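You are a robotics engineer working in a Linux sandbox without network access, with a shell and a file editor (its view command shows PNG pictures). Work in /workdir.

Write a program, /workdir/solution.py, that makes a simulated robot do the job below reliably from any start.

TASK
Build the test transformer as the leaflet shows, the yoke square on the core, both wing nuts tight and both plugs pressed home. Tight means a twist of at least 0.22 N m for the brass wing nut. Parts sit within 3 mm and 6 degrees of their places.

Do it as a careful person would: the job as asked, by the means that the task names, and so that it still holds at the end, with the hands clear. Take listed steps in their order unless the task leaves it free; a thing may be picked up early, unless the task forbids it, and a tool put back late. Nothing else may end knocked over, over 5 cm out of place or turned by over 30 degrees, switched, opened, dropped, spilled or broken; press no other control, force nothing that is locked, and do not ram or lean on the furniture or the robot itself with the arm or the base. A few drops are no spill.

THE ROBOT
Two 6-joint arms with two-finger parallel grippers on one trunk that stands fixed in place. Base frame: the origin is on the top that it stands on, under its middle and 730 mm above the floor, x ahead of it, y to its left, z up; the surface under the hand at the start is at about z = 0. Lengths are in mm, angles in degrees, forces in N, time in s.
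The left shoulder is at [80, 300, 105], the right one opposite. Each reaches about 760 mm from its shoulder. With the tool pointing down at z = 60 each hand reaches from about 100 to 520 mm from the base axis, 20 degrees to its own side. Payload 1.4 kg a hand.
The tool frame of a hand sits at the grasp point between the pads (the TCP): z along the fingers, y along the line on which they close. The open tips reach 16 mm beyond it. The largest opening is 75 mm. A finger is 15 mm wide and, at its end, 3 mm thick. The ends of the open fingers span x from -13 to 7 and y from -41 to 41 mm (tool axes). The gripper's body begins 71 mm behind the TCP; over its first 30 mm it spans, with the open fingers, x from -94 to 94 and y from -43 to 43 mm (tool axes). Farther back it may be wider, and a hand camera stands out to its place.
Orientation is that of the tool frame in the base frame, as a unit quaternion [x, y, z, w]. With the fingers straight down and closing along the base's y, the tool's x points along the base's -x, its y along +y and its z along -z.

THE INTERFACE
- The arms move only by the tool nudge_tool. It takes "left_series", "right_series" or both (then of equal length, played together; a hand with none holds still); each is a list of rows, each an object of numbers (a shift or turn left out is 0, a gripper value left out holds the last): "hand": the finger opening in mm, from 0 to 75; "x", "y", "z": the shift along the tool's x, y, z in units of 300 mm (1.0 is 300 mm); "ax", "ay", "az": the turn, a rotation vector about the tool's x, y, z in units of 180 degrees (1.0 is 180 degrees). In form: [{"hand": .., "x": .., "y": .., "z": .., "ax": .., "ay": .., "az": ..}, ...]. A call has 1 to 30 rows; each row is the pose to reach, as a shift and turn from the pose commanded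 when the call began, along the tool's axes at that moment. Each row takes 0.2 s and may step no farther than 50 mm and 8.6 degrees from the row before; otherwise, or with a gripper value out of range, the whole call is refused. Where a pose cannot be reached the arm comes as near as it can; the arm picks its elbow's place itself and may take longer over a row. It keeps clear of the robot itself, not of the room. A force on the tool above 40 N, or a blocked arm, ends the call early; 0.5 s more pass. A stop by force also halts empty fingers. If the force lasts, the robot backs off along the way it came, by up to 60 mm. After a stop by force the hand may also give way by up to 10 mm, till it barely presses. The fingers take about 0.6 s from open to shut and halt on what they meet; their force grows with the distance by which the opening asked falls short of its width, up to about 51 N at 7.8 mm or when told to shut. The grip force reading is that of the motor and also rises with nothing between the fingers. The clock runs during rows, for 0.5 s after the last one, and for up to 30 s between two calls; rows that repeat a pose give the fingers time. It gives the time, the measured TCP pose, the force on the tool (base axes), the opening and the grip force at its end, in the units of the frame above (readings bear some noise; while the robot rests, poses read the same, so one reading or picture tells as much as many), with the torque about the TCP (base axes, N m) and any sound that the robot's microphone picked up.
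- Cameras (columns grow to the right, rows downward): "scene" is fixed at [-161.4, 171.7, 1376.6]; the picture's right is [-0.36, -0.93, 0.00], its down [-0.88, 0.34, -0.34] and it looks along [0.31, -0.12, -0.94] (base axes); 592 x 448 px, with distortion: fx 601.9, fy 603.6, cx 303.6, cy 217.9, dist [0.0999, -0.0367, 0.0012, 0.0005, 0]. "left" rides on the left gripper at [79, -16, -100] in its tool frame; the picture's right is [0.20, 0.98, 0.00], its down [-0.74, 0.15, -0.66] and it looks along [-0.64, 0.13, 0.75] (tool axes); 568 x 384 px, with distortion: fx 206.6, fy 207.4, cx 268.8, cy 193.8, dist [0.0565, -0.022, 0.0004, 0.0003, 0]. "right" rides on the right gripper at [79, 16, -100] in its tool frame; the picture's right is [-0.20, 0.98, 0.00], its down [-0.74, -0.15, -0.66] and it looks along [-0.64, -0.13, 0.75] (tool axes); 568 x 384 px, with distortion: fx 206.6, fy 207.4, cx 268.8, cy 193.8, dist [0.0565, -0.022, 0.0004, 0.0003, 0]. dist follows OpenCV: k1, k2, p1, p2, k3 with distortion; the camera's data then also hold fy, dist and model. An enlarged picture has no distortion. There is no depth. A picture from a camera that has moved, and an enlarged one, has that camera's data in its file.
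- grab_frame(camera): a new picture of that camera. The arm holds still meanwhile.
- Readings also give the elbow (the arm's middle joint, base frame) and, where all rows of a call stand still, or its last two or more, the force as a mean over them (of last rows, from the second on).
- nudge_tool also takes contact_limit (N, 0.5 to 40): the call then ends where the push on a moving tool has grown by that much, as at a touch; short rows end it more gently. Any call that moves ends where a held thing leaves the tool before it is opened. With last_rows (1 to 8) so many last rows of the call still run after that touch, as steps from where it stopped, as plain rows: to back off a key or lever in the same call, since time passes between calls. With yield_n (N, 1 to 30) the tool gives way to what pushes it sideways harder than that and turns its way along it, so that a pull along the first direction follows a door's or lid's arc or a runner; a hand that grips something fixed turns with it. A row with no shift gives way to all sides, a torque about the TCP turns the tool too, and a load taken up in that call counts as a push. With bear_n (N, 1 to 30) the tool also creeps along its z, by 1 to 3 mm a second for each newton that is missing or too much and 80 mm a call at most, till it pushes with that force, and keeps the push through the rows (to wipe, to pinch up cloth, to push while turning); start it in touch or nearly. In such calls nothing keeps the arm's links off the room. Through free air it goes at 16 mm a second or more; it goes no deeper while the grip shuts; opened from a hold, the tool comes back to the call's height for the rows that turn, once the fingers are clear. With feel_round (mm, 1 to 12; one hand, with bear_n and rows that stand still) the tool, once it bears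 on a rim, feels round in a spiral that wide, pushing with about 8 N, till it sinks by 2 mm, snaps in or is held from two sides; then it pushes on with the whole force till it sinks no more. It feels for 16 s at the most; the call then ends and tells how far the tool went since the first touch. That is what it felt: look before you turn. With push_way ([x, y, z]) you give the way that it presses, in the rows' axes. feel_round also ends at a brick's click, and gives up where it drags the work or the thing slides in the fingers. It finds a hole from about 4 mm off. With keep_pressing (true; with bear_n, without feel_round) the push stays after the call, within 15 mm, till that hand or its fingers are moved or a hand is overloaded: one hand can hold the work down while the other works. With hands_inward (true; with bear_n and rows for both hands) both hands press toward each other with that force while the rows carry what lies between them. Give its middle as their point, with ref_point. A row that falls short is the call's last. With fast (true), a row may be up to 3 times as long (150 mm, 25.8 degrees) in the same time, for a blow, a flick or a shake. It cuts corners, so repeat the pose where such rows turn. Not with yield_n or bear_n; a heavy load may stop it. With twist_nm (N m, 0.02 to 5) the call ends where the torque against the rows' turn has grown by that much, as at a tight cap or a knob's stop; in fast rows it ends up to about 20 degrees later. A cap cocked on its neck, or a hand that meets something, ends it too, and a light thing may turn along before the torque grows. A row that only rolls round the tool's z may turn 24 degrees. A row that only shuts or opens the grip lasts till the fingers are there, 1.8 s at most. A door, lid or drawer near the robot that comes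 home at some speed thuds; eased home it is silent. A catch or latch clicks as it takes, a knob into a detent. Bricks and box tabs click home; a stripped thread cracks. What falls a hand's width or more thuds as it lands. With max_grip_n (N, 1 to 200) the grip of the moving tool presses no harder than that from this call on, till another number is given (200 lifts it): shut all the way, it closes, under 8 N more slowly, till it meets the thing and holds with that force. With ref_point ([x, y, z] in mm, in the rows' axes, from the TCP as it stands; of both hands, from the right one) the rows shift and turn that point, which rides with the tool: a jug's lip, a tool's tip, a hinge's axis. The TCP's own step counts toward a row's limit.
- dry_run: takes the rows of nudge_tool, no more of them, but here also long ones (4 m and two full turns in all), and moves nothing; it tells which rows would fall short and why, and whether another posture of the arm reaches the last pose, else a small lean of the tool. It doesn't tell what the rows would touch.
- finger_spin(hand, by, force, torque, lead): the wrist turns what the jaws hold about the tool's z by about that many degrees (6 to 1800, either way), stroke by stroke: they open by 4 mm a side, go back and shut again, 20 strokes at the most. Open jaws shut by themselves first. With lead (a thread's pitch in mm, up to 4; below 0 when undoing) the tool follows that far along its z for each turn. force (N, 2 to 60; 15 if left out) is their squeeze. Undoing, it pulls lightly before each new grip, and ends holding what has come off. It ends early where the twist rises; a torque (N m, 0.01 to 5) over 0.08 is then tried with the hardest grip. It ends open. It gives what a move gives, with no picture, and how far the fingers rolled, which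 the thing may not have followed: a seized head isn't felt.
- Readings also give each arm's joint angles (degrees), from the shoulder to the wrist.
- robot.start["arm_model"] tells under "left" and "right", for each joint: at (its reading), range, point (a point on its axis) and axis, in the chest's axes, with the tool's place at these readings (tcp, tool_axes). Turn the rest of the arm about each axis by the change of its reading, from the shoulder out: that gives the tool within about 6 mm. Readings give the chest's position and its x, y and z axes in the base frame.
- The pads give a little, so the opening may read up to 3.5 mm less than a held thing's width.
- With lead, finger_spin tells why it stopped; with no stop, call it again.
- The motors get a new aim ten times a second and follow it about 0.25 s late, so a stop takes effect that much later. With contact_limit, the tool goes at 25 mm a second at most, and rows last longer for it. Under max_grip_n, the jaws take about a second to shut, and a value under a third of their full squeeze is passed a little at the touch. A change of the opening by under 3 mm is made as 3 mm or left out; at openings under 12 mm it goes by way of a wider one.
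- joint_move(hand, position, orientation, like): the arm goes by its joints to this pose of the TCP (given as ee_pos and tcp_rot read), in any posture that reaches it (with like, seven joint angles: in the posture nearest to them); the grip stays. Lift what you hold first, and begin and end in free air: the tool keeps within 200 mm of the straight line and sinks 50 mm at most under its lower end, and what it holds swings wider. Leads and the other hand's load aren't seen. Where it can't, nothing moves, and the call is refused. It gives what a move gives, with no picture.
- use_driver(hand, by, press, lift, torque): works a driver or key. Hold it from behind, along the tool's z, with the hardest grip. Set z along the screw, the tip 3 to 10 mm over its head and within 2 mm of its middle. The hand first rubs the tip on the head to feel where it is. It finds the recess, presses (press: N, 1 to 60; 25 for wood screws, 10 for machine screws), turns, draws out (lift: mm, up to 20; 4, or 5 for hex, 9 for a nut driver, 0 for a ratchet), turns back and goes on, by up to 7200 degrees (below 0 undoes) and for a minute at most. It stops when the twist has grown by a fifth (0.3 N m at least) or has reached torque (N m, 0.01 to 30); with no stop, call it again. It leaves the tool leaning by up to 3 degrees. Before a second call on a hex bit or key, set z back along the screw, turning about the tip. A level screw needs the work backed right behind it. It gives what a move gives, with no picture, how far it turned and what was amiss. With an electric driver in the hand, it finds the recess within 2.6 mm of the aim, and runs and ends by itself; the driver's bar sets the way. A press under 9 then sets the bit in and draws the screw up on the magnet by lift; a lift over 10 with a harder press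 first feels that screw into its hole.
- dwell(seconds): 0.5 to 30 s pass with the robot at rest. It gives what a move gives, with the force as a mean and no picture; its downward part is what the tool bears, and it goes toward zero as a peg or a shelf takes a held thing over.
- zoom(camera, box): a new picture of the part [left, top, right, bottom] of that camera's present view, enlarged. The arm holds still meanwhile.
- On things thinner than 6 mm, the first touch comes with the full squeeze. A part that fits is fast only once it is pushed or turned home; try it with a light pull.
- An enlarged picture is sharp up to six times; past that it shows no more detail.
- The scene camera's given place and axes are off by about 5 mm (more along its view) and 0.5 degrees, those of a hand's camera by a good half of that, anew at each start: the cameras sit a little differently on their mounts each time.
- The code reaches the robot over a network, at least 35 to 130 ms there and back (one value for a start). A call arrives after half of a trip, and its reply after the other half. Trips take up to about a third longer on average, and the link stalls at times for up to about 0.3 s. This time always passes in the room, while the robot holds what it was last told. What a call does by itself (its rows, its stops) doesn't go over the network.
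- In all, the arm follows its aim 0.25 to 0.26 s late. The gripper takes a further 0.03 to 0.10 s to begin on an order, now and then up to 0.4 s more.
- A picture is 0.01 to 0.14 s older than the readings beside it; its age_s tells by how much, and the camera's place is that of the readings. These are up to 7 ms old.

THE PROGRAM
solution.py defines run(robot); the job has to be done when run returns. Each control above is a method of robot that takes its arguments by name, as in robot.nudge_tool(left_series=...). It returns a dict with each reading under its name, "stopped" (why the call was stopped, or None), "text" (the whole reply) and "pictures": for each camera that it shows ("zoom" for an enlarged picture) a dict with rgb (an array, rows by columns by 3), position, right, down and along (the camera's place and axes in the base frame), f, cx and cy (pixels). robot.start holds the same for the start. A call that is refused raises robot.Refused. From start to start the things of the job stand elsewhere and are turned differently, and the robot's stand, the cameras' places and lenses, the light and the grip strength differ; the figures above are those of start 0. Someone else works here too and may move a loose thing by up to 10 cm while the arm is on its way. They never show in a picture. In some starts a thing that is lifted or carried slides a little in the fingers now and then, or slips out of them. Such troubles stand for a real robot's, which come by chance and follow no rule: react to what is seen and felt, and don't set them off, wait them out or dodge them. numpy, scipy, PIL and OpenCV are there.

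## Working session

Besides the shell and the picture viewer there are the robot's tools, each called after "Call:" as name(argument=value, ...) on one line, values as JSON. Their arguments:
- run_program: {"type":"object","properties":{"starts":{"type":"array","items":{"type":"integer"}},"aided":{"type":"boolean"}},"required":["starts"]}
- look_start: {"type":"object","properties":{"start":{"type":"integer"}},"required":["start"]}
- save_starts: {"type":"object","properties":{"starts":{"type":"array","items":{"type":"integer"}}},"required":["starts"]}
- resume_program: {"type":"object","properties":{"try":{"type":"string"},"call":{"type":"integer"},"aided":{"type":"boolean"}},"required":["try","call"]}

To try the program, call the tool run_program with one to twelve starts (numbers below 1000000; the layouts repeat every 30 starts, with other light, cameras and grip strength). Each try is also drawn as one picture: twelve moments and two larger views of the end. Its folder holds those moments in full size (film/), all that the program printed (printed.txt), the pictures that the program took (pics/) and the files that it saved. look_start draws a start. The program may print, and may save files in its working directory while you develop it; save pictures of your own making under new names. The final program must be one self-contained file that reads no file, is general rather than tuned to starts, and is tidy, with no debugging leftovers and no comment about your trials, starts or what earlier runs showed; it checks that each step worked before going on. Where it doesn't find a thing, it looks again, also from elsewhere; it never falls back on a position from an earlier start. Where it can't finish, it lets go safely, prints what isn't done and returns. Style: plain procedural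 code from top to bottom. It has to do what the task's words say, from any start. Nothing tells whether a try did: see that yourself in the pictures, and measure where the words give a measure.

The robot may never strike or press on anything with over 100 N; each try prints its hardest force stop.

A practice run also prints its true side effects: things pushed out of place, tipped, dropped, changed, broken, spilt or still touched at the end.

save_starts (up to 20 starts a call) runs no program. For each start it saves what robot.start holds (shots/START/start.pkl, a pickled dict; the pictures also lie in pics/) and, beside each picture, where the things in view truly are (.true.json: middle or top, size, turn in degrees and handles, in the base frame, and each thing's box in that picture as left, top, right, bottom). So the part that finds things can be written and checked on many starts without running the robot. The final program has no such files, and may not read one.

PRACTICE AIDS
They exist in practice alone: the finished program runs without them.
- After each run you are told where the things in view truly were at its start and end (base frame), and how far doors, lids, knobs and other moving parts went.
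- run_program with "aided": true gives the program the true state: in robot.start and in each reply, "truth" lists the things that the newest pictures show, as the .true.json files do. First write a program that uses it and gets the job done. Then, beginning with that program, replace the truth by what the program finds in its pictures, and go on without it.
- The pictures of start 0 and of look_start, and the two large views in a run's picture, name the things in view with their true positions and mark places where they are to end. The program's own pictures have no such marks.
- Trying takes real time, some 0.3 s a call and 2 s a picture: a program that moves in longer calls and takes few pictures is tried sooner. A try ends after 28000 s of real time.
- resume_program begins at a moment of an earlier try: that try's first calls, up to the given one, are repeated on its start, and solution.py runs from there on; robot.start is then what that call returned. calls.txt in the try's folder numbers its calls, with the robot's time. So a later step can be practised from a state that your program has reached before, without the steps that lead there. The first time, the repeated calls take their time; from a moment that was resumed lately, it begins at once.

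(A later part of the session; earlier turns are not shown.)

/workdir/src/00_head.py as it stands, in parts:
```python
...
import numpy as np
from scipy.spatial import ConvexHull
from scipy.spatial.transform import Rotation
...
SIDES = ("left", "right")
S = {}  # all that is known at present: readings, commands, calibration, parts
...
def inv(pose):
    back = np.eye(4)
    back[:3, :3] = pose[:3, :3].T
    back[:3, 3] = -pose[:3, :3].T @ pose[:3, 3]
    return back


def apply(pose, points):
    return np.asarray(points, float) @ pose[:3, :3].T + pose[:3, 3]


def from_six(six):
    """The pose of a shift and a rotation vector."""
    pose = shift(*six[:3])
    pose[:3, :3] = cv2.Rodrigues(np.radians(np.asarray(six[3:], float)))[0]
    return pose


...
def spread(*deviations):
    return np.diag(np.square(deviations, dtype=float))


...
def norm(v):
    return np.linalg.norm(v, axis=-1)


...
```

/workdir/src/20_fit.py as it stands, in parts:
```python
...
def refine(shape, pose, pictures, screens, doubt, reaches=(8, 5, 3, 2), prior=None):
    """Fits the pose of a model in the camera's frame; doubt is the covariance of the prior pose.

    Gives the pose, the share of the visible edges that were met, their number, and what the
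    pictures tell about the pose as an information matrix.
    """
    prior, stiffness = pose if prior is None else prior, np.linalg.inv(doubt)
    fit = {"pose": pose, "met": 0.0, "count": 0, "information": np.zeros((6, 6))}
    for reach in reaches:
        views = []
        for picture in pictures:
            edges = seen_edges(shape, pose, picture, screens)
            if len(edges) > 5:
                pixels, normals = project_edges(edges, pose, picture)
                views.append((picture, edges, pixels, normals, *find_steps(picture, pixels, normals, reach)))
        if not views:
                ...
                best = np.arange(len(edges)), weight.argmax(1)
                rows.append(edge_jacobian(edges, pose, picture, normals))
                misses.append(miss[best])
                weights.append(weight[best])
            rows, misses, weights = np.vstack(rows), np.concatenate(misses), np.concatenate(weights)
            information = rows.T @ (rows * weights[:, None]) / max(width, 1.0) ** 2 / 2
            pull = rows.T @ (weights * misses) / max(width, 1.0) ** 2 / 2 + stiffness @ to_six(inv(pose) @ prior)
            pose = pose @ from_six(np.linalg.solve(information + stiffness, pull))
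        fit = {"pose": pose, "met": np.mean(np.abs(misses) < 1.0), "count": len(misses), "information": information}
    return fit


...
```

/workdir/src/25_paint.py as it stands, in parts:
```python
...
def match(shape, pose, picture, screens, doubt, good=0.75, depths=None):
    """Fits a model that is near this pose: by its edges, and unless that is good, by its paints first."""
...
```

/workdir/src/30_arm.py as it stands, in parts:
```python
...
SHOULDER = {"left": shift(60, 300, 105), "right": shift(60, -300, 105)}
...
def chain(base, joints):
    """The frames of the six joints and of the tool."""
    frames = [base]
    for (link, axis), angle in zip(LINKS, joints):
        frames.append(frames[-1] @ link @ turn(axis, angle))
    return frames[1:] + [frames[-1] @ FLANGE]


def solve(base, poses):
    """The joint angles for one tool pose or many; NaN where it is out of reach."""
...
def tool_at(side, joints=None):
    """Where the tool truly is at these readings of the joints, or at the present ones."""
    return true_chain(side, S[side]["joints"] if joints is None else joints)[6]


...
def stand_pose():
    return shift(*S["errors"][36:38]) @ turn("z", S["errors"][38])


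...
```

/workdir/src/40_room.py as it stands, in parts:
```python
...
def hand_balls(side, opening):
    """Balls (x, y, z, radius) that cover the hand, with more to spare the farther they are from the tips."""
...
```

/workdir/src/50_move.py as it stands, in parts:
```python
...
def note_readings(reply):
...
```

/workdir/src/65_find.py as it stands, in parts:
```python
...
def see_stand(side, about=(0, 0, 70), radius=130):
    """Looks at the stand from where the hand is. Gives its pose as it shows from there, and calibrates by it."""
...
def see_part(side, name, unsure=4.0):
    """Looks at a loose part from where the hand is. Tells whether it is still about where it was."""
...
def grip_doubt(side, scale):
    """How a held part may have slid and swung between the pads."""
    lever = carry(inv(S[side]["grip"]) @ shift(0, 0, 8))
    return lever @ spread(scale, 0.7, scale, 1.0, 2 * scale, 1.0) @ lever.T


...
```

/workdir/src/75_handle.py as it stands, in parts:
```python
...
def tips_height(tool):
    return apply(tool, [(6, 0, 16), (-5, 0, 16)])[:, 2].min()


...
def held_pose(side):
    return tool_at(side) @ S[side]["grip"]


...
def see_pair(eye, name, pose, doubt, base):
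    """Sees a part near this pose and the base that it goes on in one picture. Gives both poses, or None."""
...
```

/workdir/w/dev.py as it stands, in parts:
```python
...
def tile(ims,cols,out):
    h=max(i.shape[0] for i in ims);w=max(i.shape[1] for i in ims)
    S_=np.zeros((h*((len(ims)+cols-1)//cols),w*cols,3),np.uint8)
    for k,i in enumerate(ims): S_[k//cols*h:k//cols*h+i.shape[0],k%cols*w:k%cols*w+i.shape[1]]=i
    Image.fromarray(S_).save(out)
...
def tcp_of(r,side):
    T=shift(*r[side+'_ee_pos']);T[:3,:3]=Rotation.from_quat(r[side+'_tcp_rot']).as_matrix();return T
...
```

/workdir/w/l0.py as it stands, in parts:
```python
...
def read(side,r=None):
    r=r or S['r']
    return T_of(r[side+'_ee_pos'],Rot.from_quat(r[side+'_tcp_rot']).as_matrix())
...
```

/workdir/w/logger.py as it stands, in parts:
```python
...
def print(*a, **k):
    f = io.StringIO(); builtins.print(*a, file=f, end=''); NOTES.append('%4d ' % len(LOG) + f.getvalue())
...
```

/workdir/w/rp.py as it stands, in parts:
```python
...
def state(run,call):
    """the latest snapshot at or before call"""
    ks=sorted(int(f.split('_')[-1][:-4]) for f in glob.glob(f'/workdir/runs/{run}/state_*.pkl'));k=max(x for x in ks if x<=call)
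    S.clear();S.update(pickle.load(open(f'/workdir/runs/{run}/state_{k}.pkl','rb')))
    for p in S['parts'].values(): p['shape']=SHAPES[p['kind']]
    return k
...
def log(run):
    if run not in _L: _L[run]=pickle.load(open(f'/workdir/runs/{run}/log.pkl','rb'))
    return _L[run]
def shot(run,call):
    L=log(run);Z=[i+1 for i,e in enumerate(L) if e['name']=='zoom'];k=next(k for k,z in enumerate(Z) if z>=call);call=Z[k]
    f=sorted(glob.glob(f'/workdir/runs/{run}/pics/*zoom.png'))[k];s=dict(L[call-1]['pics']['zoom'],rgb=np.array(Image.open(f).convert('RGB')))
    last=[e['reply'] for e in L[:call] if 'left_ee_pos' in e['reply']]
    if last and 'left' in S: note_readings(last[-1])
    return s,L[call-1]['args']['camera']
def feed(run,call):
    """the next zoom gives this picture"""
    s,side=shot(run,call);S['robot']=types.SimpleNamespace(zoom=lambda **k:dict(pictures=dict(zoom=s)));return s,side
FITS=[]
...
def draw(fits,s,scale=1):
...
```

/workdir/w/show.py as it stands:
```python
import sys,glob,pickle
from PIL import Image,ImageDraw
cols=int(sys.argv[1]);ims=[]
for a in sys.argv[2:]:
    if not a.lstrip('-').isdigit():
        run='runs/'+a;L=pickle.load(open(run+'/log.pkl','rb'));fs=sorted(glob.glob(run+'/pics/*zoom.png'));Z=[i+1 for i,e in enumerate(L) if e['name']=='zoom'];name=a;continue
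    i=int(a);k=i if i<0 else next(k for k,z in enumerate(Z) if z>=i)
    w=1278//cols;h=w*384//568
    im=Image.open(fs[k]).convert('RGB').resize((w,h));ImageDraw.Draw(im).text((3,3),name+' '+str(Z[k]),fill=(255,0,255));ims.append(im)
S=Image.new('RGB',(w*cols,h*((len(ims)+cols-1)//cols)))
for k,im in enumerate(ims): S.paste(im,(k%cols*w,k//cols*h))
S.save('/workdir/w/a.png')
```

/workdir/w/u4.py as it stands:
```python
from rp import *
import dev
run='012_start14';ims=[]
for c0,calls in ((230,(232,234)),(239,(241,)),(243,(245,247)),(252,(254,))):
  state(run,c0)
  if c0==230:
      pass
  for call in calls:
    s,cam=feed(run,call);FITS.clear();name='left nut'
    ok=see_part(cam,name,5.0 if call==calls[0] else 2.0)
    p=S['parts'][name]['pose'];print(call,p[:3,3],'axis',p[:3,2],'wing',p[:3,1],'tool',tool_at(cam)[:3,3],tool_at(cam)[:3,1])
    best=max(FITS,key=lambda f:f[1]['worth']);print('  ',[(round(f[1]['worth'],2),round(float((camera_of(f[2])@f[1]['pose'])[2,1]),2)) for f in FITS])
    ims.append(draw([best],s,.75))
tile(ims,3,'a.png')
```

```bash
cd /workdir; sed -i "s#sorted(glob.glob(f'/workdir/runs/{run}/pics/\*zoom.png'))#sorted(glob.glob(f'/workdir/runs/{run}/pics/*zoom.png'),key=lambda f:int(f.split('/')[-1].split('_')[0]))#" w/rp.py; sed -i "s#sorted(glob.glob(run+'/pics/\*zoom.png'))#sorted(glob.glob(run+'/pics/*zoom.png'),key=lambda f:int(f.split('/')[-1].split('_')[0]))#" w/show.py; cd w; python3 u4.py | grep -v "^ *[0-9.]* se"
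```

```text
232 [ 332.81 -160.35   15.99] axis [ 0.18 -0.98 -0.  ] wing [ 0.93  0.17 -0.31] tool [ 336.25 -176.77   88.12] [-0.98 -0.18 -0.02]
   [(np.float64(1.0), -0.31), (np.float64(0.42), 0.35), (np.float64(0.32), 0.43), (np.float64(0.16), -0.32), (np.float64(0.29), 0.29), (np.float64(0.21), -0.03), (np.float64(0.32), 0.28), (np.float64(0.28), -0.06), (np.float64(0.25), 0.02), (np.float64(0.26), -0.34)]
234 [ 331.49 -159.66   16.34] axis [ 0.19 -0.98  0.01] wing [ 0.93  0.18 -0.32] tool [ 337.61 -175.2    51.18] [-0.98 -0.18 -0.02]
   [(np.float64(0.82), -0.32)]
241 [ 343.95 -160.43   15.74] axis [ 0.15 -0.99  0.01] wing [0.93 0.15 0.32] tool [ 332.39 -172.7    86.1 ] [0.98 0.18 0.01]
   [(np.float64(0.52), -0.31), (np.float64(0.96), 0.33), (np.float64(0.97), 0.32), (np.float64(0.38), -0.34), (np.float64(0.33), 0.02), (np.float64(0.29), 0.01), (np.float64(0.3), -0.29), (np.float64(0.28), 0.03), (np.float64(0.27), -0.34), (np.float64(0.33), 0.31)]
245 [ 292.82 -204.93   15.37] axis [-0.63  0.77 -0.02] wing [-0.74 -0.6   0.32] tool [ 281.82 -193.78   85.3 ] [0.77 0.63 0.  ]
   [(np.float64(0.96), 0.32), (np.float64(0.54), -0.21), (np.float64(0.33), -0.32), (np.float64(0.21), 0.03), (np.float64(0.25), 0.03)]
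247 [ 293.22 -205.06   16.08] axis [-0.63  0.78 -0.01] wing [-0.74 -0.59  0.33] tool [ 282.75 -194.24   47.47] [0.77 0.63 0.01]
   [(np.float64(0.87), 0.33)]
254 [ 304.28 -197.93   15.35] axis [-0.65  0.76  0.01] wing [-0.72 -0.62 -0.32] tool [ 284.72 -192.22   84.1 ] [-0.78 -0.63 -0.  ]
   [(np.float64(0.48), 0.24), (np.float64(0.96), -0.33), (np.float64(0.35), 0.24), (np.float64(0.28), 0.03), (np.float64(0.96), -0.32), (np.float64(0.24), 0.0), (np.float64(0.29), -0.38), (np.float64(0.3), -0.33), (np.float64(0.24), 0.02), (np.float64(0.26), 0.28)]
```

View /workdir/w/a.png

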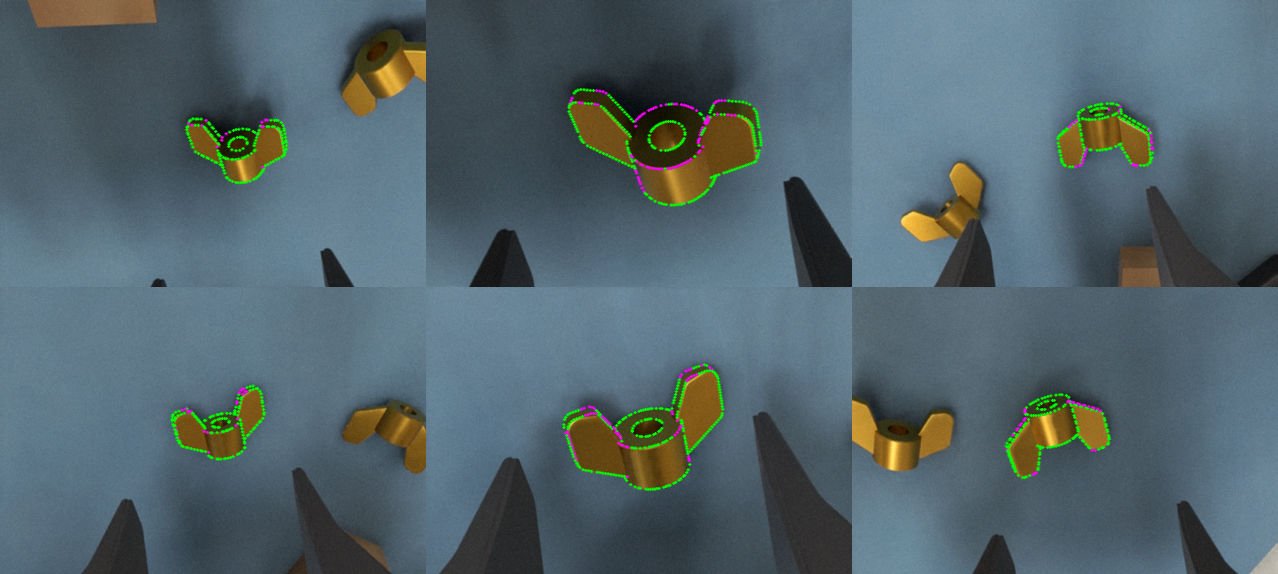

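```bash
cd /workdir/w; cat > u5.py <<'E'
from rp import *
import dev,re
dev.note=lambda *a,**k:None
for run in sys.argv[1:]:
    lines=open(f'/workdir/runs/{run}/notes.txt').read().split('\n');L=log(run)
    for i,l in enumerate(lines):
        m=re.match(r' *(\d+) +closed (\w+ nut) ([\d.]+)',l)
        if not m: continue
        c,name=int(m[1]),m[2];state(run,c-1)
        zs=[k+1 for k in range(c) if L[k]['name']=='zoom'][-2:]
        for z,u in zip(zs,(5.,2.)):
            s,side=feed(run,z);see_part(side,name,u)
            if S['parts'][name]['pose'] is None: break
        p=S['parts'][name]['pose']
        if p is None: print(run,c,'lost');continue
        note_readings(L[c-2]['reply']);T=tool_at(side);w=apply(inv(T)@p,[(0,17,9.3),(0,17,17.6),(0,-17,9.3),(0,-17,17.6)])
        note_readings(L[c-1]['reply']);T2=tool_at(side)
        print(run[4:],c,side[0],'w',m[3],'nutz %.1f'%p[2,3],'up %.1f'%p[2,2],'tips z %.1f'%(tips_height(T)-p[2,3]+(7.5 if p[2,2]<.5 else 0)),'tilt %.0f'%np.degrees(np.arccos(-T[2,2])),'wings',w.round(0).astype(int).tolist(),'moved',(inv(T)@T2)[:3,3].round(1))
E
python3 u5.py 012_start0 012_start2 012_start5 012_start14 012_start19
```

```text
start0 340 r w 21.4 nutz 17.1 up -0.0 tips z 2.7 tilt 20 wings [[-1, -16, 19], [7, -16, 17], [-4, 16, 9], [4, 16, 6]] moved [-1.   2.4 -5. ]
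start0 351 l w 31.4 nutz 20.8 up -0.0 tips z 0.7 tilt 45 wings [[3, -16, 18], [9, -16, 12], [-5, 16, 10], [1, 16, 4]] moved [-0.4 -0.6 -0.6]
start0 400 r w 32.8 nutz 10.2 up 1.0 tips z 3.9 tilt 31 wings [[5, 19, 10], [0, 19, 3], [5, -15, 11], [1, -15, 3]] moved [0.6 0.3 0.9]
start0 435 r w 0.0 nutz 10.2 up 1.0 tips z 14.6 tilt 28 wings [[36, 13, 19], [34, 16, 11], [9, -7, 18], [7, -4, 11]] moved [-0.1  0.4  0.1]
start2 256 r w 31.7 nutz 16.7 up 0.0 tips z 2.7 tilt 1 wings [[7, 15, 5], [-1, 15, 5], [7, -17, 17], [-1, -17, 17]] moved [-0.2  0.5  0.4]
start2 271 l w 31.7 nutz 18.7 up -0.0 tips z 0.2 tilt 45 wings [[-6, -17, 10], [0, -17, 4], [2, 15, 18], [8, 15, 12]] moved [-0.9 -1.1  0.6]
start2 324 r w 13.3 nutz 16.8 up -0.0 tips z 0.9 tilt 6 wings [[-6, -16, 5], [2, -16, 4], [-5, 16, 16], [3, 16, 16]] moved [-0.3 -0.7 -0.1]
start2 335 r w 2.5 nutz 18.4 up -0.0 tips z 1.6 tilt 45 wings [[-1, -17, 23], [5, -16, 17], [-9, 16, 15], [-3, 16, 9]] moved [-12.9   2.3  -0.9]
start5 556 r w 31.5 nutz 16.7 up -0.0 tips z 0.7 tilt 25 wings [[-5, -15, 7], [3, -15, 4], [0, 17, 18], [8, 17, 14]] moved [-0.3  0.9  0.1]
start5 588 r w 32.7 nutz 9.6 up 1.0 tips z 2.6 tilt 26 wings [[1, 15, 11], [-3, 15, 4], [1, -19, 11], [-3, -19, 4]] moved [-0.5  0.1  0.1]
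start14 236 r w 12.9 nutz 16.3 up 0.0 tips z 2.5 tilt 20 wings [[-1, -15, 19], [7, -15, 16], [-5, 17, 8], [3, 17, 6]] moved [0.1 0.1 0.8]
start14 249 r w 11.7 nutz 16.1 up -0.0 tips z 2.0 tilt 0 wings [[-4, -16, 5], [4, -16, 5], [-4, 16, 16], [4, 16, 16]] moved [ 0.2 -0.4  0.5]
start14 261 l w 13.2 nutz 19.4 up -0.0 tips z 1.5 tilt 45 wings [[5, -18, 16], [11, -18, 10], [-3, 14, 8], [3, 14, 2]] moved [ 0.2 -0.5  0.5]
start14 273 r w 32.7 nutz 10.2 up 1.0 tips z 2.5 tilt 34 wings [[2, 17, 10], [-2, 17, 3], [2, -17, 10], [-3, -17, 4]] moved [1.5 1.6 0.4]
start19 244 r w 31.4 nutz 17.0 up -0.0 tips z 2.7 tilt 20 wings [[-3, -15, 8], [5, -15, 5], [1, 17, 19], [9, 17, 16]] moved [0.2 0.1 1.1]
start19 258 r w 32.9 nutz 7.9 up 1.0 tips z 4.1 tilt 35 wings [[-5, 17, 9], [0, 17, 3], [-5, -17, 10], [-1, -17, 3]] moved [ 0.3 -0.6 -0. ]
start19 319 r w 31.4 nutz 17.1 up 0.0 tips z 0.2 tilt 20 wings [[-5, -16, 6], [3, -16, 3], [-1, 16, 17], [7, 16, 14]] moved [ 0.1 -0.8  0.1]
```

```bash
cd /workdir/w; cat > u6.py <<'E'
from rp import *
for run,side,a,b in (('012_start0','left',351,359),('012_start2','right',256,264),('012_start2','left',271,283),('012_start5','right',556,583),('012_start19','right',244,247),('012_start19','right',319,334),('012_start14','right',273,284)):
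    L=log(run);print(run,' '.join('%d:%.0fs/%.1f'%(k+1,L[k]['reply']['time']-L[a-1]['reply']['time'],L[k]['reply'][side+'_grip_width']) for k in range(a-1,b) if L[k]['name']=='nudge_tool'),'F',L[a-1]['reply'][side+'_finger_force'])
E
python3 u6.py; cd ..; sed -n '/ 343  632.8 WENT/,/ 365 /p' runs/012_start0/notes.txt | cut -c1-120 | grep -v "pair \|search\|SNAP"; sed -n '/ 27[0-9]  *closed left nut/,/FELL/p' runs/012_start2/notes.txt | cut -c1-120 | grep -v "pair \|search\|SNAP";  sed -n '/DONE bar/,/ 600 /p' runs/012_start5/notes.txt | cut -c1-120 | grep -v "pair \|search\|SNAP" | head -40; tail -30 runs/012_start0/notes.txt | grep -A25 Traceback | tail -12
```

```text
012_start0 351:0s/31.4 352:2s/31.6 354:8s/31.4 355:10s/31.4 359:14s/2.2 F 51.1
012_start2 256:0s/31.7 257:2s/31.7 259:4s/31.7 261:6s/31.7 262:7s/31.7 263:8s/45.7 264:10s/45.7 F 51.0
012_start2 271:0s/31.7 272:2s/31.7 274:9s/31.7 275:10s/31.7 279:14s/31.3 281:17s/31.3 283:18s/0.0 F 50.5
012_start5 556:0s/31.5 557:2s/31.5 559:8s/0.0 560:10s/39.1 561:12s/39.1 563:22s/39.1 564:25s/39.1 566:31s/39.1 568:34s/39.1 570:42s/39.1 571:46s/39.1 573:52s/39.1 575:58s/0.0 576:60s/0.0 577:62s/0.0 578:63s/0.0 579:65s/0.0 580:66s/60.0 581:70s/60.0 583:76s/47.1 F 51.1
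012_start19 244:0s/31.4 245:2s/31.4 247:4s/0.0 F 59.0
012_start19 319:0s/31.4 320:2s/31.4 322:6s/31.4 326:10s/31.4 330:13s/31.4 334:15s/13.3 F 58.9
012_start14 273:0s/32.7 274:2s/32.7 276:7s/32.7 280:11s/32.7 282:12s/32.7 283:14s/32.7 284:14s/32.7 F 57.8
 343  632.8 WENT WRONG left nut
 343    sits? left nut [ -16.47 -381.56 -143.41  -77.11   55.75   54.  ]
 343  632.8 PLAN left nut left True tilt 45 > 45 width 33 to [331.57  96.95 160.5 ]
 349  647.5 see left nut met 0.90 like 0.90 seen 1.00 n 207
 350    at part [ 3.28 -0.23  3.31  0.11  0.28 -0.18] -4.7
 351    closed left nut 31.4 of 33
 353  652.5 held left nut met 0.88 like 0.64 seen 0.96 n 196
 353    moved in hand [ 0.9 -0.1 -1.5 -0.2 -0.2  0.3]
 356  660.6 held left nut met 0.76 like 0.48 seen 0.96 n 191
 356    moved in hand [-0.   0.   0.1 -0.3 -0.  -0. ]
 357  660.6 stand met 0.85 like 0.25 seen 0.21 n 92
 358    dab 0 miss [ 3.03  3.21 17.57  0.96  0.43 -0.63] height 17.8 entry 7
 359  664.6 STOPPED stopped in row 8 (left hand): the held thing left the tool; the commanded pose is now the measured o
 359  664.6 WENT WRONG left nut
 359  664.6 FELL left nut [330.87  96.62 165.91]
 362  667.7 fallen left nut met 0.40 like 0.58 seen 0.98 n 57
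 394    sits? left nut [ -71.29 -430.9  -151.04    0.86    1.22   29.59]
 394  712.9 PLAN left nut right True tilt 29 > 30 width 34 to [331.25  97.03 160.5 ]
 398  743.9 see left nut met 0.75 like 0.92 seen 1.00 n 249
 399    at part [-2.31 -1.54  0.58  0.22  0.23 -0.03] 0.7
 400    closed left nut 32.8 of 34
 402  749.1 held left nut met 0.79 like 0.68 seen 0.88 n 215
 402    moved in hand [-1.2 -0.2 -1.1 -0.3  2.1 -0. ]
 404  754.8 held left nut met 0.79 like 0.61 seen 0.89 n 212
 404    moved in hand [-0.  -0.1  0.   0.2  0.1  0.1]
 405  754.8 stand met 0.85 like -0.04 seen 0.00 n 78
 407  754.8 held left nut met 0.84 like 0.61 seen 0.89 n 194
 407    moved in hand [ 0.1  0.  -0.1  0.   0.   0.1]
 409  754.8 stand met 0.89 like -0.05 seen 0.00 n 70
 411  754.8 held left nut met 0.82 like 0.60 seen 0.89 n 193
 411    moved in hand [-0.1 -0.   0.1  0.1 -0.   0.1]
 414  762.3 stand met 0.85 like 0.04 seen 0.03 n 177
 416  762.3 held left nut met 0.81 like 0.61 seen 0.89 n 192
 416    moved in hand [ 0.1  0.  -0.1  0.1  0.   0. ]
 417  762.3 WENT WRONG left nut
 420  768.7 held left nut met 0.80 like 0.57 seen 0.89 n 193
 420    moved in hand [ 0.  -0.  -0.  -0.   0.  -0.1]
 422  774.3 held left nut met 0.79 like 0.66 seen 0.88 n 216
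 422    moved in hand [-0.4 -0.1  0.6  0.1 -0.2  0.1]
 423    borne 1.0 [ 0.54  1.32  0.33  0.14  0.07 -0.32]
 426    sits? left nut [ -70.01 -431.75 -150.32   -0.23   -0.92   29.38]
 426  780.9 PLAN left nut right True tilt 31 > 30 width 33 to [331.56  97.11 160.5 ]
 431  793.7 see left nut met 0.72 like 0.91 seen 0.99 n 231
 434    at part [   5.54   19.5   -11.69   -2.04   -9.74 -109.93] 12.9
 435    closed left nut 0.0 of 33
 438  812.1 WENT WRONG left nut
 438    sits? left nut [ -69.35 -430.37 -150.29   -0.03    0.06   29.87]
 438  812.1 PLAN left nut right True tilt 30 > 30 width 33 to [331.56  97.11 160.5 ]
 440    elsewhere (np.float64(2.0459662792698334), np.float64(19.75591162860367))
 440  813.5 WENT WRONG left nut
 440    sits? left nut [ -70.77 -430.06 -150.35   -1.03   -0.61   10.15]
 440  813.5 PLAN left nut right True tilt 45 > 45 width 33 to [331.56  97.11 160.5 ]
 440 The robot refused a call: row 8 steps farther than a row can; nothing moved
 440 Traceback (most recent call last):
  File "solution.py", line 2148, in run
    try: _run(logged(robot))
         ~~~~^^^^^^^^^^^^^^^
  File "solution.py", line 2114, in run
    park(side)
    ~~~~^^^^^^
  File "solution.py", line 1221, in park
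    return np.abs(S[side]["joints"] - PARKED[side]).max() < 3 or travel(side, PARKED[side])
                                                                 ~~~~~~^^^^^^^^^^^^^^^^^^^^
  File "solution.py", line 901, in travel
    if way is None or play(side, rows_along([arm["joints"], *way], 32.0 if arm["holds"] else 44.0) + [goal], opening):
                      ~~~~^^^^^^^^^^^^^^^^^^^^^^^^^^^^^^^^^^^^^^^^^^^^^^^^^^^^^^^^^^^^^^^^^^^^^^^^^^^^^^^^^^^^^^^^^^^
  File "solution.py", line 883, in play
    return send(side, aims, opening, fast)
  File "solution.py", line 866, in send
    reply = S["robot"].nudge_tool(**{side + "_series": rows}, **({"fast": True} if fast else {}))
  File "solution.py", line 2129, in f
    r = getattr(robot, name)(**k)
           ~~~~~~~~~~~~^^
Refused: row 5 steps farther than a row can; nothing moved

 271    closed left nut 31.7 of 33
 273  474.3 held left nut met 0.78 like 0.50 seen 0.95 n 241
 273    moved in hand [ 1.1 -0.1 -2.1  0.3  0.2 -0.8]
 276  482.7 held left nut met 0.79 like 0.72 seen 0.95 n 243
 276    moved in hand [ 0.3 -0.  -0.3  0.   0.  -0.4]
 277  482.7 stand met 0.66 like 0.32 seen 0.26 n 119
 278    dab 0 miss [ 0.    0.85 17.1  -0.55  0.79  0.61] height 17.3 entry 7
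 280    dab 1 miss [-0.24  0.38  7.1   0.99  0.51  0.95] height 7.2 entry 7
 282    dab 2 miss [ 0.06 -0.73  8.01  0.03  0.33  0.28] height 8.1 entry 7
 283  490.9 STOPPED stopped in row 3 (left hand): the held thing left the tool; the commanded pose is now the measured o
 283  490.9 WENT WRONG left nut
 283  490.9 FELL left nut [346.3  138.34 169.28]
 547  852.8 DONE bar
 547    sits? left nut [ -71.7  -347.55 -143.13  -10.53  -91.47  -37.27]
 547  852.8 PLAN left nut right True tilt 50 > 40 width 33 to [344.58  37.68 160.5 ]
 550    elsewhere (np.float64(6.8028267727244796), np.float64(36.66891477377797))
 550  862.9 WENT WRONG left nut
 550    sits? left nut [ -67.92 -348.46 -143.43  -36.02  -82.46   -6.74]
 550  862.9 PLAN left nut right True tilt 25 > 65 width 33 to [344.58  37.68 160.5 ]
 554  870.6 see left nut met 0.79 like 0.91 seen 1.00 n 212
 555    at part [ 0.21 -0.8  -0.35  0.15  0.25 -0.21] 0.2
 556    closed left nut 31.5 of 33
 558  875.5 held left nut met 0.85 like 0.75 seen 0.94 n 185
 558    moved in hand [ 0.2 -0.1 -0.7  0.4  1.2 -0.2]
 559 HEARD heard: thud
 559  882.5 STOPPED stopped in row 30 (right hand): the held thing left the tool; the commanded pose is now the measured
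 559  882.5 WENT WRONG left nut
 559  882.5 FELL left nut [346.28  35.29 183.8 ]
 562  885.8 fallen left nut met 0.33 like 0.26 seen 0.99 n 70
 569    sits? left nut [  84.63  -63.83 -143.38   35.58   82.39   -7.76]
 569    sits? left nut [  73.   -417.5  -143.02   58.63  -70.59   33.41]
 569  908.4 PLAN left nut right True tilt 20 > 70 width 33 to [344.58  37.68 160.5 ]
 572    elsewhere (np.float64(9.815226318030678), np.float64(37.68013639353107))
 572  920.3 WENT WRONG left nut
 572    sits? left nut [  73.51 -414.19 -145.08   38.51  -89.12   65.46]
 575  932.1 PUSH left nut [16.   27.71  0.  ]
 582    sits? left nut [  81.52 -408.69 -151.22    0.28    0.72   54.19]
 582  943.8 PLAN left nut right True tilt 25 > 25 width 34 to [344.58  37.68 160.5 ]
 586  954.0 see left nut met 0.71 like 0.90 seen 1.00 n 256
 587    at part [ 1.45  1.67  0.06 -0.31 -0.04  0.1 ] -0.7
 588    closed left nut 32.7 of 34
 590  959.1 held left nut met 0.74 like 0.87 seen 0.88 n 204
 590    moved in hand [-0.3 -0.4  0.6  0.2  2.2 -0.2]
 592  964.1 held left nut met 0.78 like 0.73 seen 0.87 n 209
 592    moved in hand [-0.  -0.  -0.   0.1  0.2 -0.4]
 593  964.1 stand met 0.79 like -0.09 seen 0.00 n 76
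 594    dab 0 miss [-2.82 -1.54 22.78 -0.35  0.14  0.39] height 22.8 entry 7
 596    dab 1 miss [-1.89  0.45  7.95  0.77 -0.29 -0.15] height 8.0 entry 7
 598    dab 2 miss [-0.48  0.2   7.77  0.21  0.04 -0.03] height 7.8 entry 7
    return send(side, aims, opening, fast)
  File "solution.py", line 866, in send
    reply = S["robot"].nudge_tool(**{side + "_series": rows}, **({"fast": True} if fast else {}))
  File "solution.py", line 2129, in f
    r = getattr(robot, name)(**k)
           ~~~~~~~~~~~~^^
Refused: row 5 steps farther than a row can; nothing moved
```

```bash
cd /workdir/w; cat > u7.py <<'E'
from rp import *
run,side,a,b=sys.argv[1],sys.argv[2],int(sys.argv[3]),int(sys.argv[4]);L=log(run)
for k in range(a-1,b):
    e=L[k]
    if e['name']!='nudge_tool' or side+'_series' not in e['args']: continue
    r=e['reply'];q=solve(SHOULDER[side],tcp_of(r,side));R=e['args'][side+'_series']
    print(k+1,len(R),'aim before',e['aim'][side].round(0),'q',q.round(0),'read',np.round(r[side+'_joint angles']).astype(int),'w',r[side+'_grip_width'],'F',np.round(r[side+'_ft_force']),r['stopped'] and r['stopped'][:50], [l[:90] for l in r['text'].split('\n') if 'short' in l or 'reach' in l])
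E
python3 u7.py 012_start0 right 426 440; python3 -c "
from dev import *
print(from_six(np.r_[0,0,0,38.51,-89.12,65.46])[:3,:3])"
```

```text
426 6 aim before [-20. -28.  59.  34.  20. -48.] q [-19. -31.  47.  49.  20. -47.] read [-19 -31   0 137  49  70 -47] w 46.8 F [-0.  0. -1.] None []
427 24 aim before [-20. -31.  46.  50.  20. -48.] q [-24. -27.  47.  51.  21. -17.] read [-24 -27   0 137  51  69 -17] w 46.8 F [ 2. -4.  3.] None ['right hand out of reach, approached as far as the arm can: row 6 (row 6: the arm would mee']
429 30 aim before [-46. -19.  49.  61.  26.  81.] q [ -29.  -40.   57.   57.   30. -117.] read [ -29  -40    0  147   57   60 -117] w 46.8 F [ 0. -2.  1.] None ['right hand out of reach, approached as far as the arm can: row 13 (row 13: joint 6 at its ']
430 21 aim before [-36. -17.  48.  50.  23.  25.] q [-20. -29.  53.  45.  22. -39.] read [-20 -29   0 143  45  68 -39] w 46.8 F [ 1. -2.  1.] None []
432 30 aim before [-45. -15.  55.  50.  26.  82.] q [ -30.  -33.   57.   51.   28. -117.] read [ -30  -33    0  147   51   62 -117] w 46.8 F [0. 1. 0.] None ['right hand out of reach, approached as far as the arm can: row 10 (row 10: joint 6 at its ']
433 30 aim before [-28. -20.  51.  44.  22.  -6.] q [-28. -13.  47.  40.  20. -13.] read [-28 -13   0 137  40  70 -13] w 46.8 F [ 1. -1.  0.] None []
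434 3 aim before [-44. -11.  58.  44.  25.  76.] q [-29. -12.  47.  40.  20.  -7.] read [-29 -12   0 137  40  70  -7] w 46.8 F [-2.  3. -2.] None []
435 4 aim before [-45. -11.  59.  44.  26.  82.] q [-29. -12.  47.  40.  20.  -6.] read [-29 -12   0 137  40  70  -6] w 0.0 F [-0.  1. -0.] None []
436 14 aim before [-45. -11.  59.  44.  26.  82.] q [ -18.  -35.   58.   44.   25. -103.] read [ -18  -35    0  148   44   65 -103] w 0.0 F [-1. -2.  1.] None []
437 2 aim before [-29. -12.  47.  40.  20.  -7.] q [ -18.  -36.   58.   44.   25. -103.] read [ -18  -36    0  148   44   65 -103] w 46.4 F [ 2. -2.  2.] None []
438 18 aim before [-29. -12.  47.  40.  20.  -7.] q [ -20.  -37.   59.   46.   26. -117.] read [ -20  -36    0  149   46   64 -118] w 46.4 F [ 0.  2. -1.] None ['right hand out of reach, approached as far as the arm can: row 2 (row 2: joint 6 at its en']
439 17 aim before [ -19.  -37.   47.   56.   25. -104.] q [ -19.  -36.   60.   45.   25. -117.] read [ -20  -36    0  150   45   64 -117] w 42.4 F [-0. -2.  1.] None ['right hand out of reach, approached as far as the arm can: row 1 (row 1: joint 6 at its en']
[[-0.3  -0.86 -0.41]
 [ 0.13  0.39 -0.91]
 [ 0.95 -0.33 -0.  ]]
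```

```bash
cd /workdir/w; cat > u8.py <<'E'
from rp import *
import re
for d in sorted(glob.glob('/workdir/runs/01*')):
    run=d.split('/')[-1]
    try: L=log(run)
    except Exception: continue
    n=0
    for k,e in enumerate(L):
        t=e['reply'].get('text','')
        for l in t.split('\n'):
            if 'out of reach' in l and n<3:
                n+=1;side='left' if 'left hand out' in l else 'right';q=solve(SHOULDER[side],tcp_of(e['reply'],side))
                print(run,k+1,q.round(0),l[:420]);print('   keys',[a for a in e['reply'] if not a.startswith(('left','right'))], e['reply']['stopped'])
E
python3 u8.py
```

```text
012_start0 427 [-24. -27.  47.  51.  21. -17.] right hand out of reach, approached as far as the arm can: row 6 (row 6: the arm would meet the robot's body; short by 2.0 mm and 5.0 degrees)
   keys ['stopped', 'text', 'time', 'chest position', 'chest axes'] None
012_start0 429 [ -29.  -40.   57.   57.   30. -117.] right hand out of reach, approached as far as the arm can: row 13 (row 13: joint 6 at its end (1 is at the shoulder); short by 1.0 mm and 10.0 degrees)
   keys ['stopped', 'text', 'time', 'chest position', 'chest axes'] None
012_start0 432 [ -30.  -33.   57.   51.   28. -117.] right hand out of reach, approached as far as the arm can: row 10 (row 10: joint 6 at its end (1 is at the shoulder); short by 3.0 mm and 10.0 degrees)
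   keys ['stopped', 'text', 'time', 'chest position', 'chest axes'] None
```

```bash
cd /workdir/w; cat > u9.py <<'E'
from rp import *
run='012_start0';L=log(run);state(run,426);e=L[426];a=chain(SHOULDER['right'],e['aim']['right'])[6]
for k,r in enumerate(e['args']['right_series'][:24:2]):
    T=a@from_six(np.array([r[c] for c in('x','y','z','ax','ay','az')])*(300,300,300,180,180,180));q=solve(SHOULDER['right'],T)
    B=hand_balls('right',47);P=apply(T,B[:,:3]);rad=norm(P[:,:2]-(60,-300))-B[:,3];i=rad.argmin()
    F=chain(SHOULDER['right'],q);u=apply(inv(F[1]),P);du=norm(u[:,:2])-B[:,3]+1e3*((u[:,2]<0)|(u[:,2]>264));j=du.argmin()
    f=apply(inv(F[2]),P);df=np.hypot(f[:,1],f[:,2]-45)-B[:,3]+1e3*((f[:,0]<0)|(f[:,0]>245));m=df.argmin()
    print(2*k+1,q.round(0),'tcp',T[:3,3].round(0),'base',rad[i].round(0),P[i].round(0),B[i].round(0),'upper',du[j].round(0),B[j].round(0),'fore',df[m].round(0))
print(e['reply']['text'][:900])
E
python3 u9.py
```

```text
1 [-20. -30.  47.  50.  20. -44.] tcp [ 263. -343.   86.] base 92.0 [ 140. -384.  134.] [  86.   18. -107.   24.] upper 146.0 [   7.    4. -121.   11.] fore 1017.0
3 [-22. -29.  47.  51.  21. -32.] tcp [ 253. -339.   81.] base 65.0 [ 127. -358.  134.] [  86.   18. -107.   24.] upper 104.0 [  41.   10. -115.   11.] fore 1018.0
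5 [-25. -28.  48.  52.  21. -20.] tcp [ 245. -334.   77.] base 46.0 [ 122. -332.  139.] [  86.   18. -107.   24.] upper 36.0 [  86.   18. -107.   24.] fore 145.0
7 [-28. -27.  48.  53.  22.  -7.] tcp [ 240. -329.   76.] base 41.0 [ 125. -308.  149.] [  86.   18. -107.   24.] upper 37.0 [  86.   18. -107.   24.] fore 133.0
9 [-30. -26.  48.  54.  23.   5.] tcp [ 238. -325.   75.] base 52.0 [ 135. -287.  160.] [  86.   18. -107.   24.] upper 52.0 [  86.   18. -107.   24.] fore 121.0
11 [-33. -25.  48.  55.  23.  17.] tcp [ 237. -322.   76.] base 73.0 [ 152. -272.  173.] [  86.   18. -107.   24.] upper 76.0 [  86.   18. -107.   24.] fore 118.0
13 [-35. -24.  48.  56.  24.  29.] tcp [ 239. -320.   77.] base 97.0 [ 175. -264.  186.] [  86.   18. -107.   24.] upper 102.0 [  86.   18. -107.   24.] fore 115.0
15 [-38. -22.  49.  57.  24.  41.] tcp [ 243. -321.   78.] base 121.0 [ 178. -339.  115.] [  6. -48. -60.   3.] upper 128.0 [  86.   18. -107.   24.] fore 121.0
17 [-40. -21.  49.  58.  25.  53.] tcp [ 247. -324.   79.] base 123.0 [ 183. -331.  120.] [  6. -48. -60.   3.] upper 139.0 [ -44.    0. -125.   36.] fore 127.0
19 [-43. -20.  49.  59.  26.  65.] tcp [ 251. -329.   79.] base 130.0 [ 188. -335.  122.] [ -4. -48. -60.   3.] upper 136.0 [ -44.    0. -125.   36.] fore 1026.0
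21 [-45. -19.  49.  60.  26.  77.] tcp [ 255. -337.   78.] base 130.0 [ 172. -371.  105.] [-53. -48. -60.   3.] upper 133.0 [ -44.    0. -125.   36.] fore 1026.0
23 [-46. -19.  49.  61.  26.  81.] tcp [ 256. -340.   78.] base 128.0 [ 167. -376.  102.] [-63. -48. -60.   3.] upper 132.0 [ -44.    0. -125.   36.] fore 1027.0
time: 783.3
left_ee_pos: [244.0, 430.2, 263.6]
left_tcp_rot: [-0.29, 0.932, 0.067, 0.208]
left_ft_force: [0.4, -0.3, -0.3]
left_moment: [0.02, -0.04, -0.05]
left_grip_width: 39.2
left_finger_force: 0.1
left_joint angles: [-35.2, -14.8, 0.0, 85.0, 84.5, 90.0, -0.6]
left_elbow: [21.0, 272.9, 359.8]
right_ee_pos: [248.9, -332.4, 77.6]
right_tcp_rot: [0.035, 0.969, 0.114, 0.215]
right_ft_force: [1.6, -3.5, 2.6]
right_moment: [0.03, 0.0, 0.1]
right_grip_width: 46.8
right_finger_force: 0.1
right_joint angles: [-24.4, -27.2, 0.0, 137.2, 51.2, 68.7, -16.6]
right_elbow: [-31.8, -258.1, 340.1]
right hand out of reach, approached as far as the arm can: row 6 (row 6: the arm would meet the robot's body; short by 2.0 mm and 5.0 degrees)
right joints allow a turn about the tool's z of: [150.0, -110.0]
chest position: [-0.0, 0.1, 105.1]
chest axes: [[1.0, 0.0, 0.0], [0.0, 1.0, 0.0], [0.0, 0.0, 1.0]]
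```

```bash
cd /workdir/w; cat > u10.py <<'E'
from rp import *
import dev
ims=[]
for run,c0,calls in (('012_start0',404,(405,406)),('012_start14',277,(278,279,281)),('012_start19',262,(263,266,268)),('012_start19',323,(324,327,333)),('012_start5',592,(593,596,598))):
  state(run,c0);side=[s for s in SIDES if S[s]['holds']][0];name=S[side]['holds']
  for call in calls:
    s,cam=feed(run,call);FITS.clear()
    if call==calls[0]: see_stand(cam,(0,54,100),125);continue
    p=see_pair(cam,name,held_pose(side),grip_doubt(side,1.0),'stand')
    if p: print(run,call,(inv(p[1])@p[0])[:3,3],'stud moved',apply(p[1],(0,90*np.sign(apply(inv(p[1]),p[0][:3,3])[1]),168))-apply(stand_pose(),(0,90*np.sign(apply(inv(p[1]),p[0][:3,3])[1]),168)))
    ims.append(draw(FITS,s,.75))
tile(ims,3,'a.png')
E
python3 u10.py | grep -v " pair.*nut"
```

```text
 754.8 stand met 0.85 like -0.04 seen 0.00 n 78
 754.8 pair stand met 0.42 like 0.00 seen 0.00 n 26
 673.8 stand met 0.88 like -0.00 seen 0.00 n 82
 673.8 pair stand met 0.62 like -0.00 seen 0.00 n 26
012_start14 279 [  2.3   90.4  180.86] stud moved [-0.06  0.02 -0.05]
 677.8 pair stand met 0.98 like 0.00 seen 0.00 n 45
012_start14 281 [  0.21  90.01 162.07] stud moved [-0.19  0.16 -0.  ]
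 550.2 stand met 0.80 like 0.38 seen 0.19 n 110
 554.0 pair stand met 0.91 like 0.26 seen 0.06 n 57
012_start19 266 [ -1.96  92.45 163.29] stud moved [ 0.32 -1.01 -0.17]
 556.5 pair stand met 0.95 like 0.05 seen 0.05 n 58
012_start19 268 [ -0.49  90.15 162.76] stud moved [ 0.42 -1.2  -0.2 ]
 691.7 stand met 0.69 like 0.15 seen 0.27 n 101
 695.0 pair stand met 0.55 like 0.42 seen 0.20 n 107
 698.3 pair stand met 0.61 like 0.31 seen 0.22 n 113
012_start19 333 [  0.54 -90.47 161.67] stud moved [ 0.16 -0.65  0.19]
 964.1 stand met 0.79 like -0.09 seen 0.00 n 76
 968.0 pair stand met 0.83 like 0.00 seen 0.00 n 46
012_start5 596 [ -1.91  90.44 168.47] stud moved [ 0.54 -0.25  0.03]
 970.4 pair stand met 0.84 like 0.00 seen 0.00 n 43
012_start5 598 [ -0.54  90.1  168.34] stud moved [ 0.77 -0.41  0.03]
```

View /workdir/w/a.png

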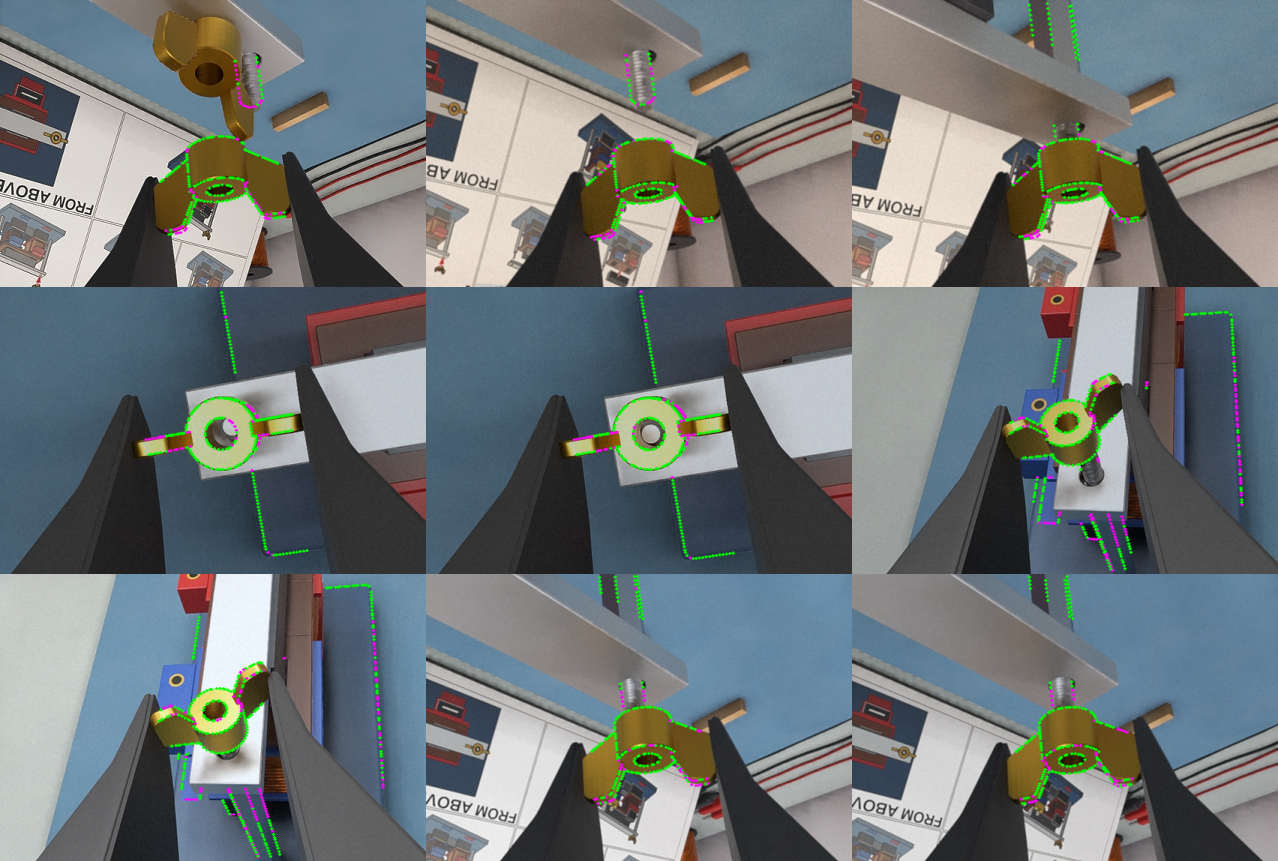

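```bash
cd /workdir; cp -r src src_012; python3 - <<'E'
import re
def sub(f,a,b,n=1):
    s=open(f).read();assert s.count(a)>=1,(f,a);open(f,'w').write(s.replace(a,b) if n==0 else s.replace(a,b,n))
sub('src/00_head.py','from scipy.spatial import ConvexHull','from scipy.linalg import eigh\nfrom scipy.spatial import ConvexHull')
sub('src/20_fit.py','''    Gives the pose, the share of the visible edges that were met, their number, and what the
    pictures tell about the pose as an information matrix.
''','''    Gives the pose, the share of the visible edges that were met, their number, and what the
    pictures tell about the pose as an information matrix. It also gives the slide of the model, by
    one pixel, against which the fewest of the edges that could tell were met, and their share.
''')
sub('src/20_fit.py','''"information": np.zeros((6, 6))}''','''"information": np.zeros((6, 6)), "support": 0.0, "slide": np.zeros(6)}''')
sub('src/20_fit.py','''        fit = {"pose": pose, "met": np.mean(np.abs(misses) < 1.0), "count": len(misses), "information": information}
''','''        met = rows[np.abs(misses) < 1.5]
        shares, slides = eigh(met.T @ met + stiffness, rows.T @ rows + stiffness)
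        fit = {"pose": pose, "met": np.mean(np.abs(misses) < 1.0), "count": len(misses), "information": information,
               "support": shares[0], "slide": slides[:, 0] / max(np.abs(rows @ slides[:, 0]).max(), 1e-6)}
''')
E
cd w; cat > u11.py <<'E'
from rp import *
import dev
dev.note=lambda *a,**k:None
def show(tag,f,shape,pic,screens,pose,doubt):
    print(tag,'met %.2f sup %.2f worth %.2f'%(f['met'],f['support'],f['worth']),'slide',f['slide']*10,end=' -> ')
    out=[]
    for t in (-24,-18,-12,-6,6,12,18,24):
        g=refine(shape,f['pose']@from_six(t*f['slide']),[pic],screens,doubt,(8,5,3,2),pose);out.append('%.2f/%.2f'%(g['met'],g['support']))
    print(' '.join(out))
run='012_start0';state(run,217);side='left';eye='right';feed(run,219);see_stand(eye,(0,0,100),125)
for call in (220,222,224,228,234,240):
    feed(run,call);FITS.clear();doubt=grip_doubt(side,1.0)+spread(2,2,2,.7,.7,.7)
    see_pair(eye,'bar',held_pose(side),doubt,'stand');sh,f,pic,sc,pose=FITS[0];show('bar %d'%call,f,sh,pic,sc,pose,doubt)
    print('     stand sup %.2f'%FITS[1][1]['support'])
run='012_start2';state(run,75);side='right';feed(run,76);see_stand(side,(0,-25,100),125)
for call in range(77,87,2):
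    feed(run,call);FITS.clear();doubt=grip_doubt(side,1.0)
    p=see_pair(side,'right spacer',held_pose(side),doubt,'stand');sh,f,pic,sc,pose=FITS[0];show('spacer %d'%call,f,sh,pic,sc,pose,doubt)
    S[side]['grip']=inv(tool_at(side))@p[0]
E
python3 u11.py
```

```text
bar 220 met 0.61 sup 0.17 worth 0.41 slide [-4.83 -6.15  2.1  -0.41  1.21 -0.89] -> 0.80/0.30 0.82/0.38 0.61/0.08 0.59/0.04 0.61/0.09 0.62/0.09 0.60/0.05 0.67/0.13
     stand sup 0.76
bar 222 met 0.65 sup 0.14 worth 0.46 slide [-7.19 -7.13  3.92 -1.1   2.44 -1.71] -> 0.73/0.85 0.73/0.85 0.83/0.65 0.69/0.15 0.69/0.15 0.72/0.06 0.65/0.11 0.56/0.10
     stand sup 0.80
bar 224 met 0.56 sup 0.14 worth 0.37 slide [ 5.01  6.49 -2.84  0.71 -1.61  1.13] -> 0.56/0.13 0.53/0.13 0.57/0.02 0.55/0.14 0.53/0.13 0.53/0.03 0.91/0.88 0.88/0.83
     stand sup 0.72
bar 228 met 0.69 sup 0.00 worth 0.50 slide [-0.59 -2.93  0.35  0.45  0.    0.75] -> 0.82/0.86 0.78/0.85 0.81/0.95 0.77/0.13 0.75/0.13 0.77/0.13 0.75/0.13 0.77/0.13
     stand sup 0.85
bar 234 met 0.76 sup 0.12 worth 0.54 slide [ 5.59  6.08 -2.92  0.69 -1.79  1.12] -> 0.75/0.12 0.72/0.12 0.68/0.02 0.79/0.12 0.73/0.12 0.80/0.35 0.85/0.36 0.81/0.35
     stand sup 0.74
bar 240 met 0.81 sup 0.15 worth 0.57 slide [ 5.78  6.5  -3.25  0.76 -1.72  1.2 ] -> 0.72/0.03 0.74/0.14 0.75/0.00 0.80/0.15 0.77/0.14 0.79/0.12 0.86/0.60 0.86/0.79
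     stand sup 0.67
spacer 77 met 0.87 sup 0.25 worth 0.95 slide [-1.09 -3.73 -2.88 -1.65 -2.55  3.38] -> 0.87/0.25 0.87/0.25 0.87/0.25 0.87/0.25 0.87/0.25 0.87/0.25 0.87/0.25 0.88/0.25
spacer 79 met 0.78 sup 0.16 worth 0.84 slide [ 1.4   4.1   3.2   1.8   2.29 -2.88] -> 0.66/0.13 0.68/0.13 0.66/0.13 0.78/0.18 0.78/0.16 0.78/0.16 0.78/0.16 0.78/0.16
spacer 81 met 0.67 sup 0.11 worth 0.71 slide [ 1.36 -5.26 -4.11 -2.46 -1.94  1.87] -> 0.66/0.15 0.66/0.10 0.64/0.14 0.65/0.10 0.67/0.10 0.67/0.12 0.65/0.10 0.65/0.10
spacer 83 met 0.66 sup 0.13 worth 0.64 slide [ 0.68 -3.75 -2.98 -1.95  2.42 -3.24] -> 0.65/0.12 0.66/0.13 0.66/0.13 0.65/0.13 0.66/0.13 0.65/0.13 0.66/0.13 0.63/0.13
spacer 85 met 0.63 sup 0.16 worth 0.64 slide [ 2.57  0.09  0.09  0.27 -5.27  6.04] -> 0.64/0.16 0.63/0.16 0.63/0.16 0.64/0.16 0.61/0.16 0.61/0.17 0.62/0.16 0.62/0.16
```

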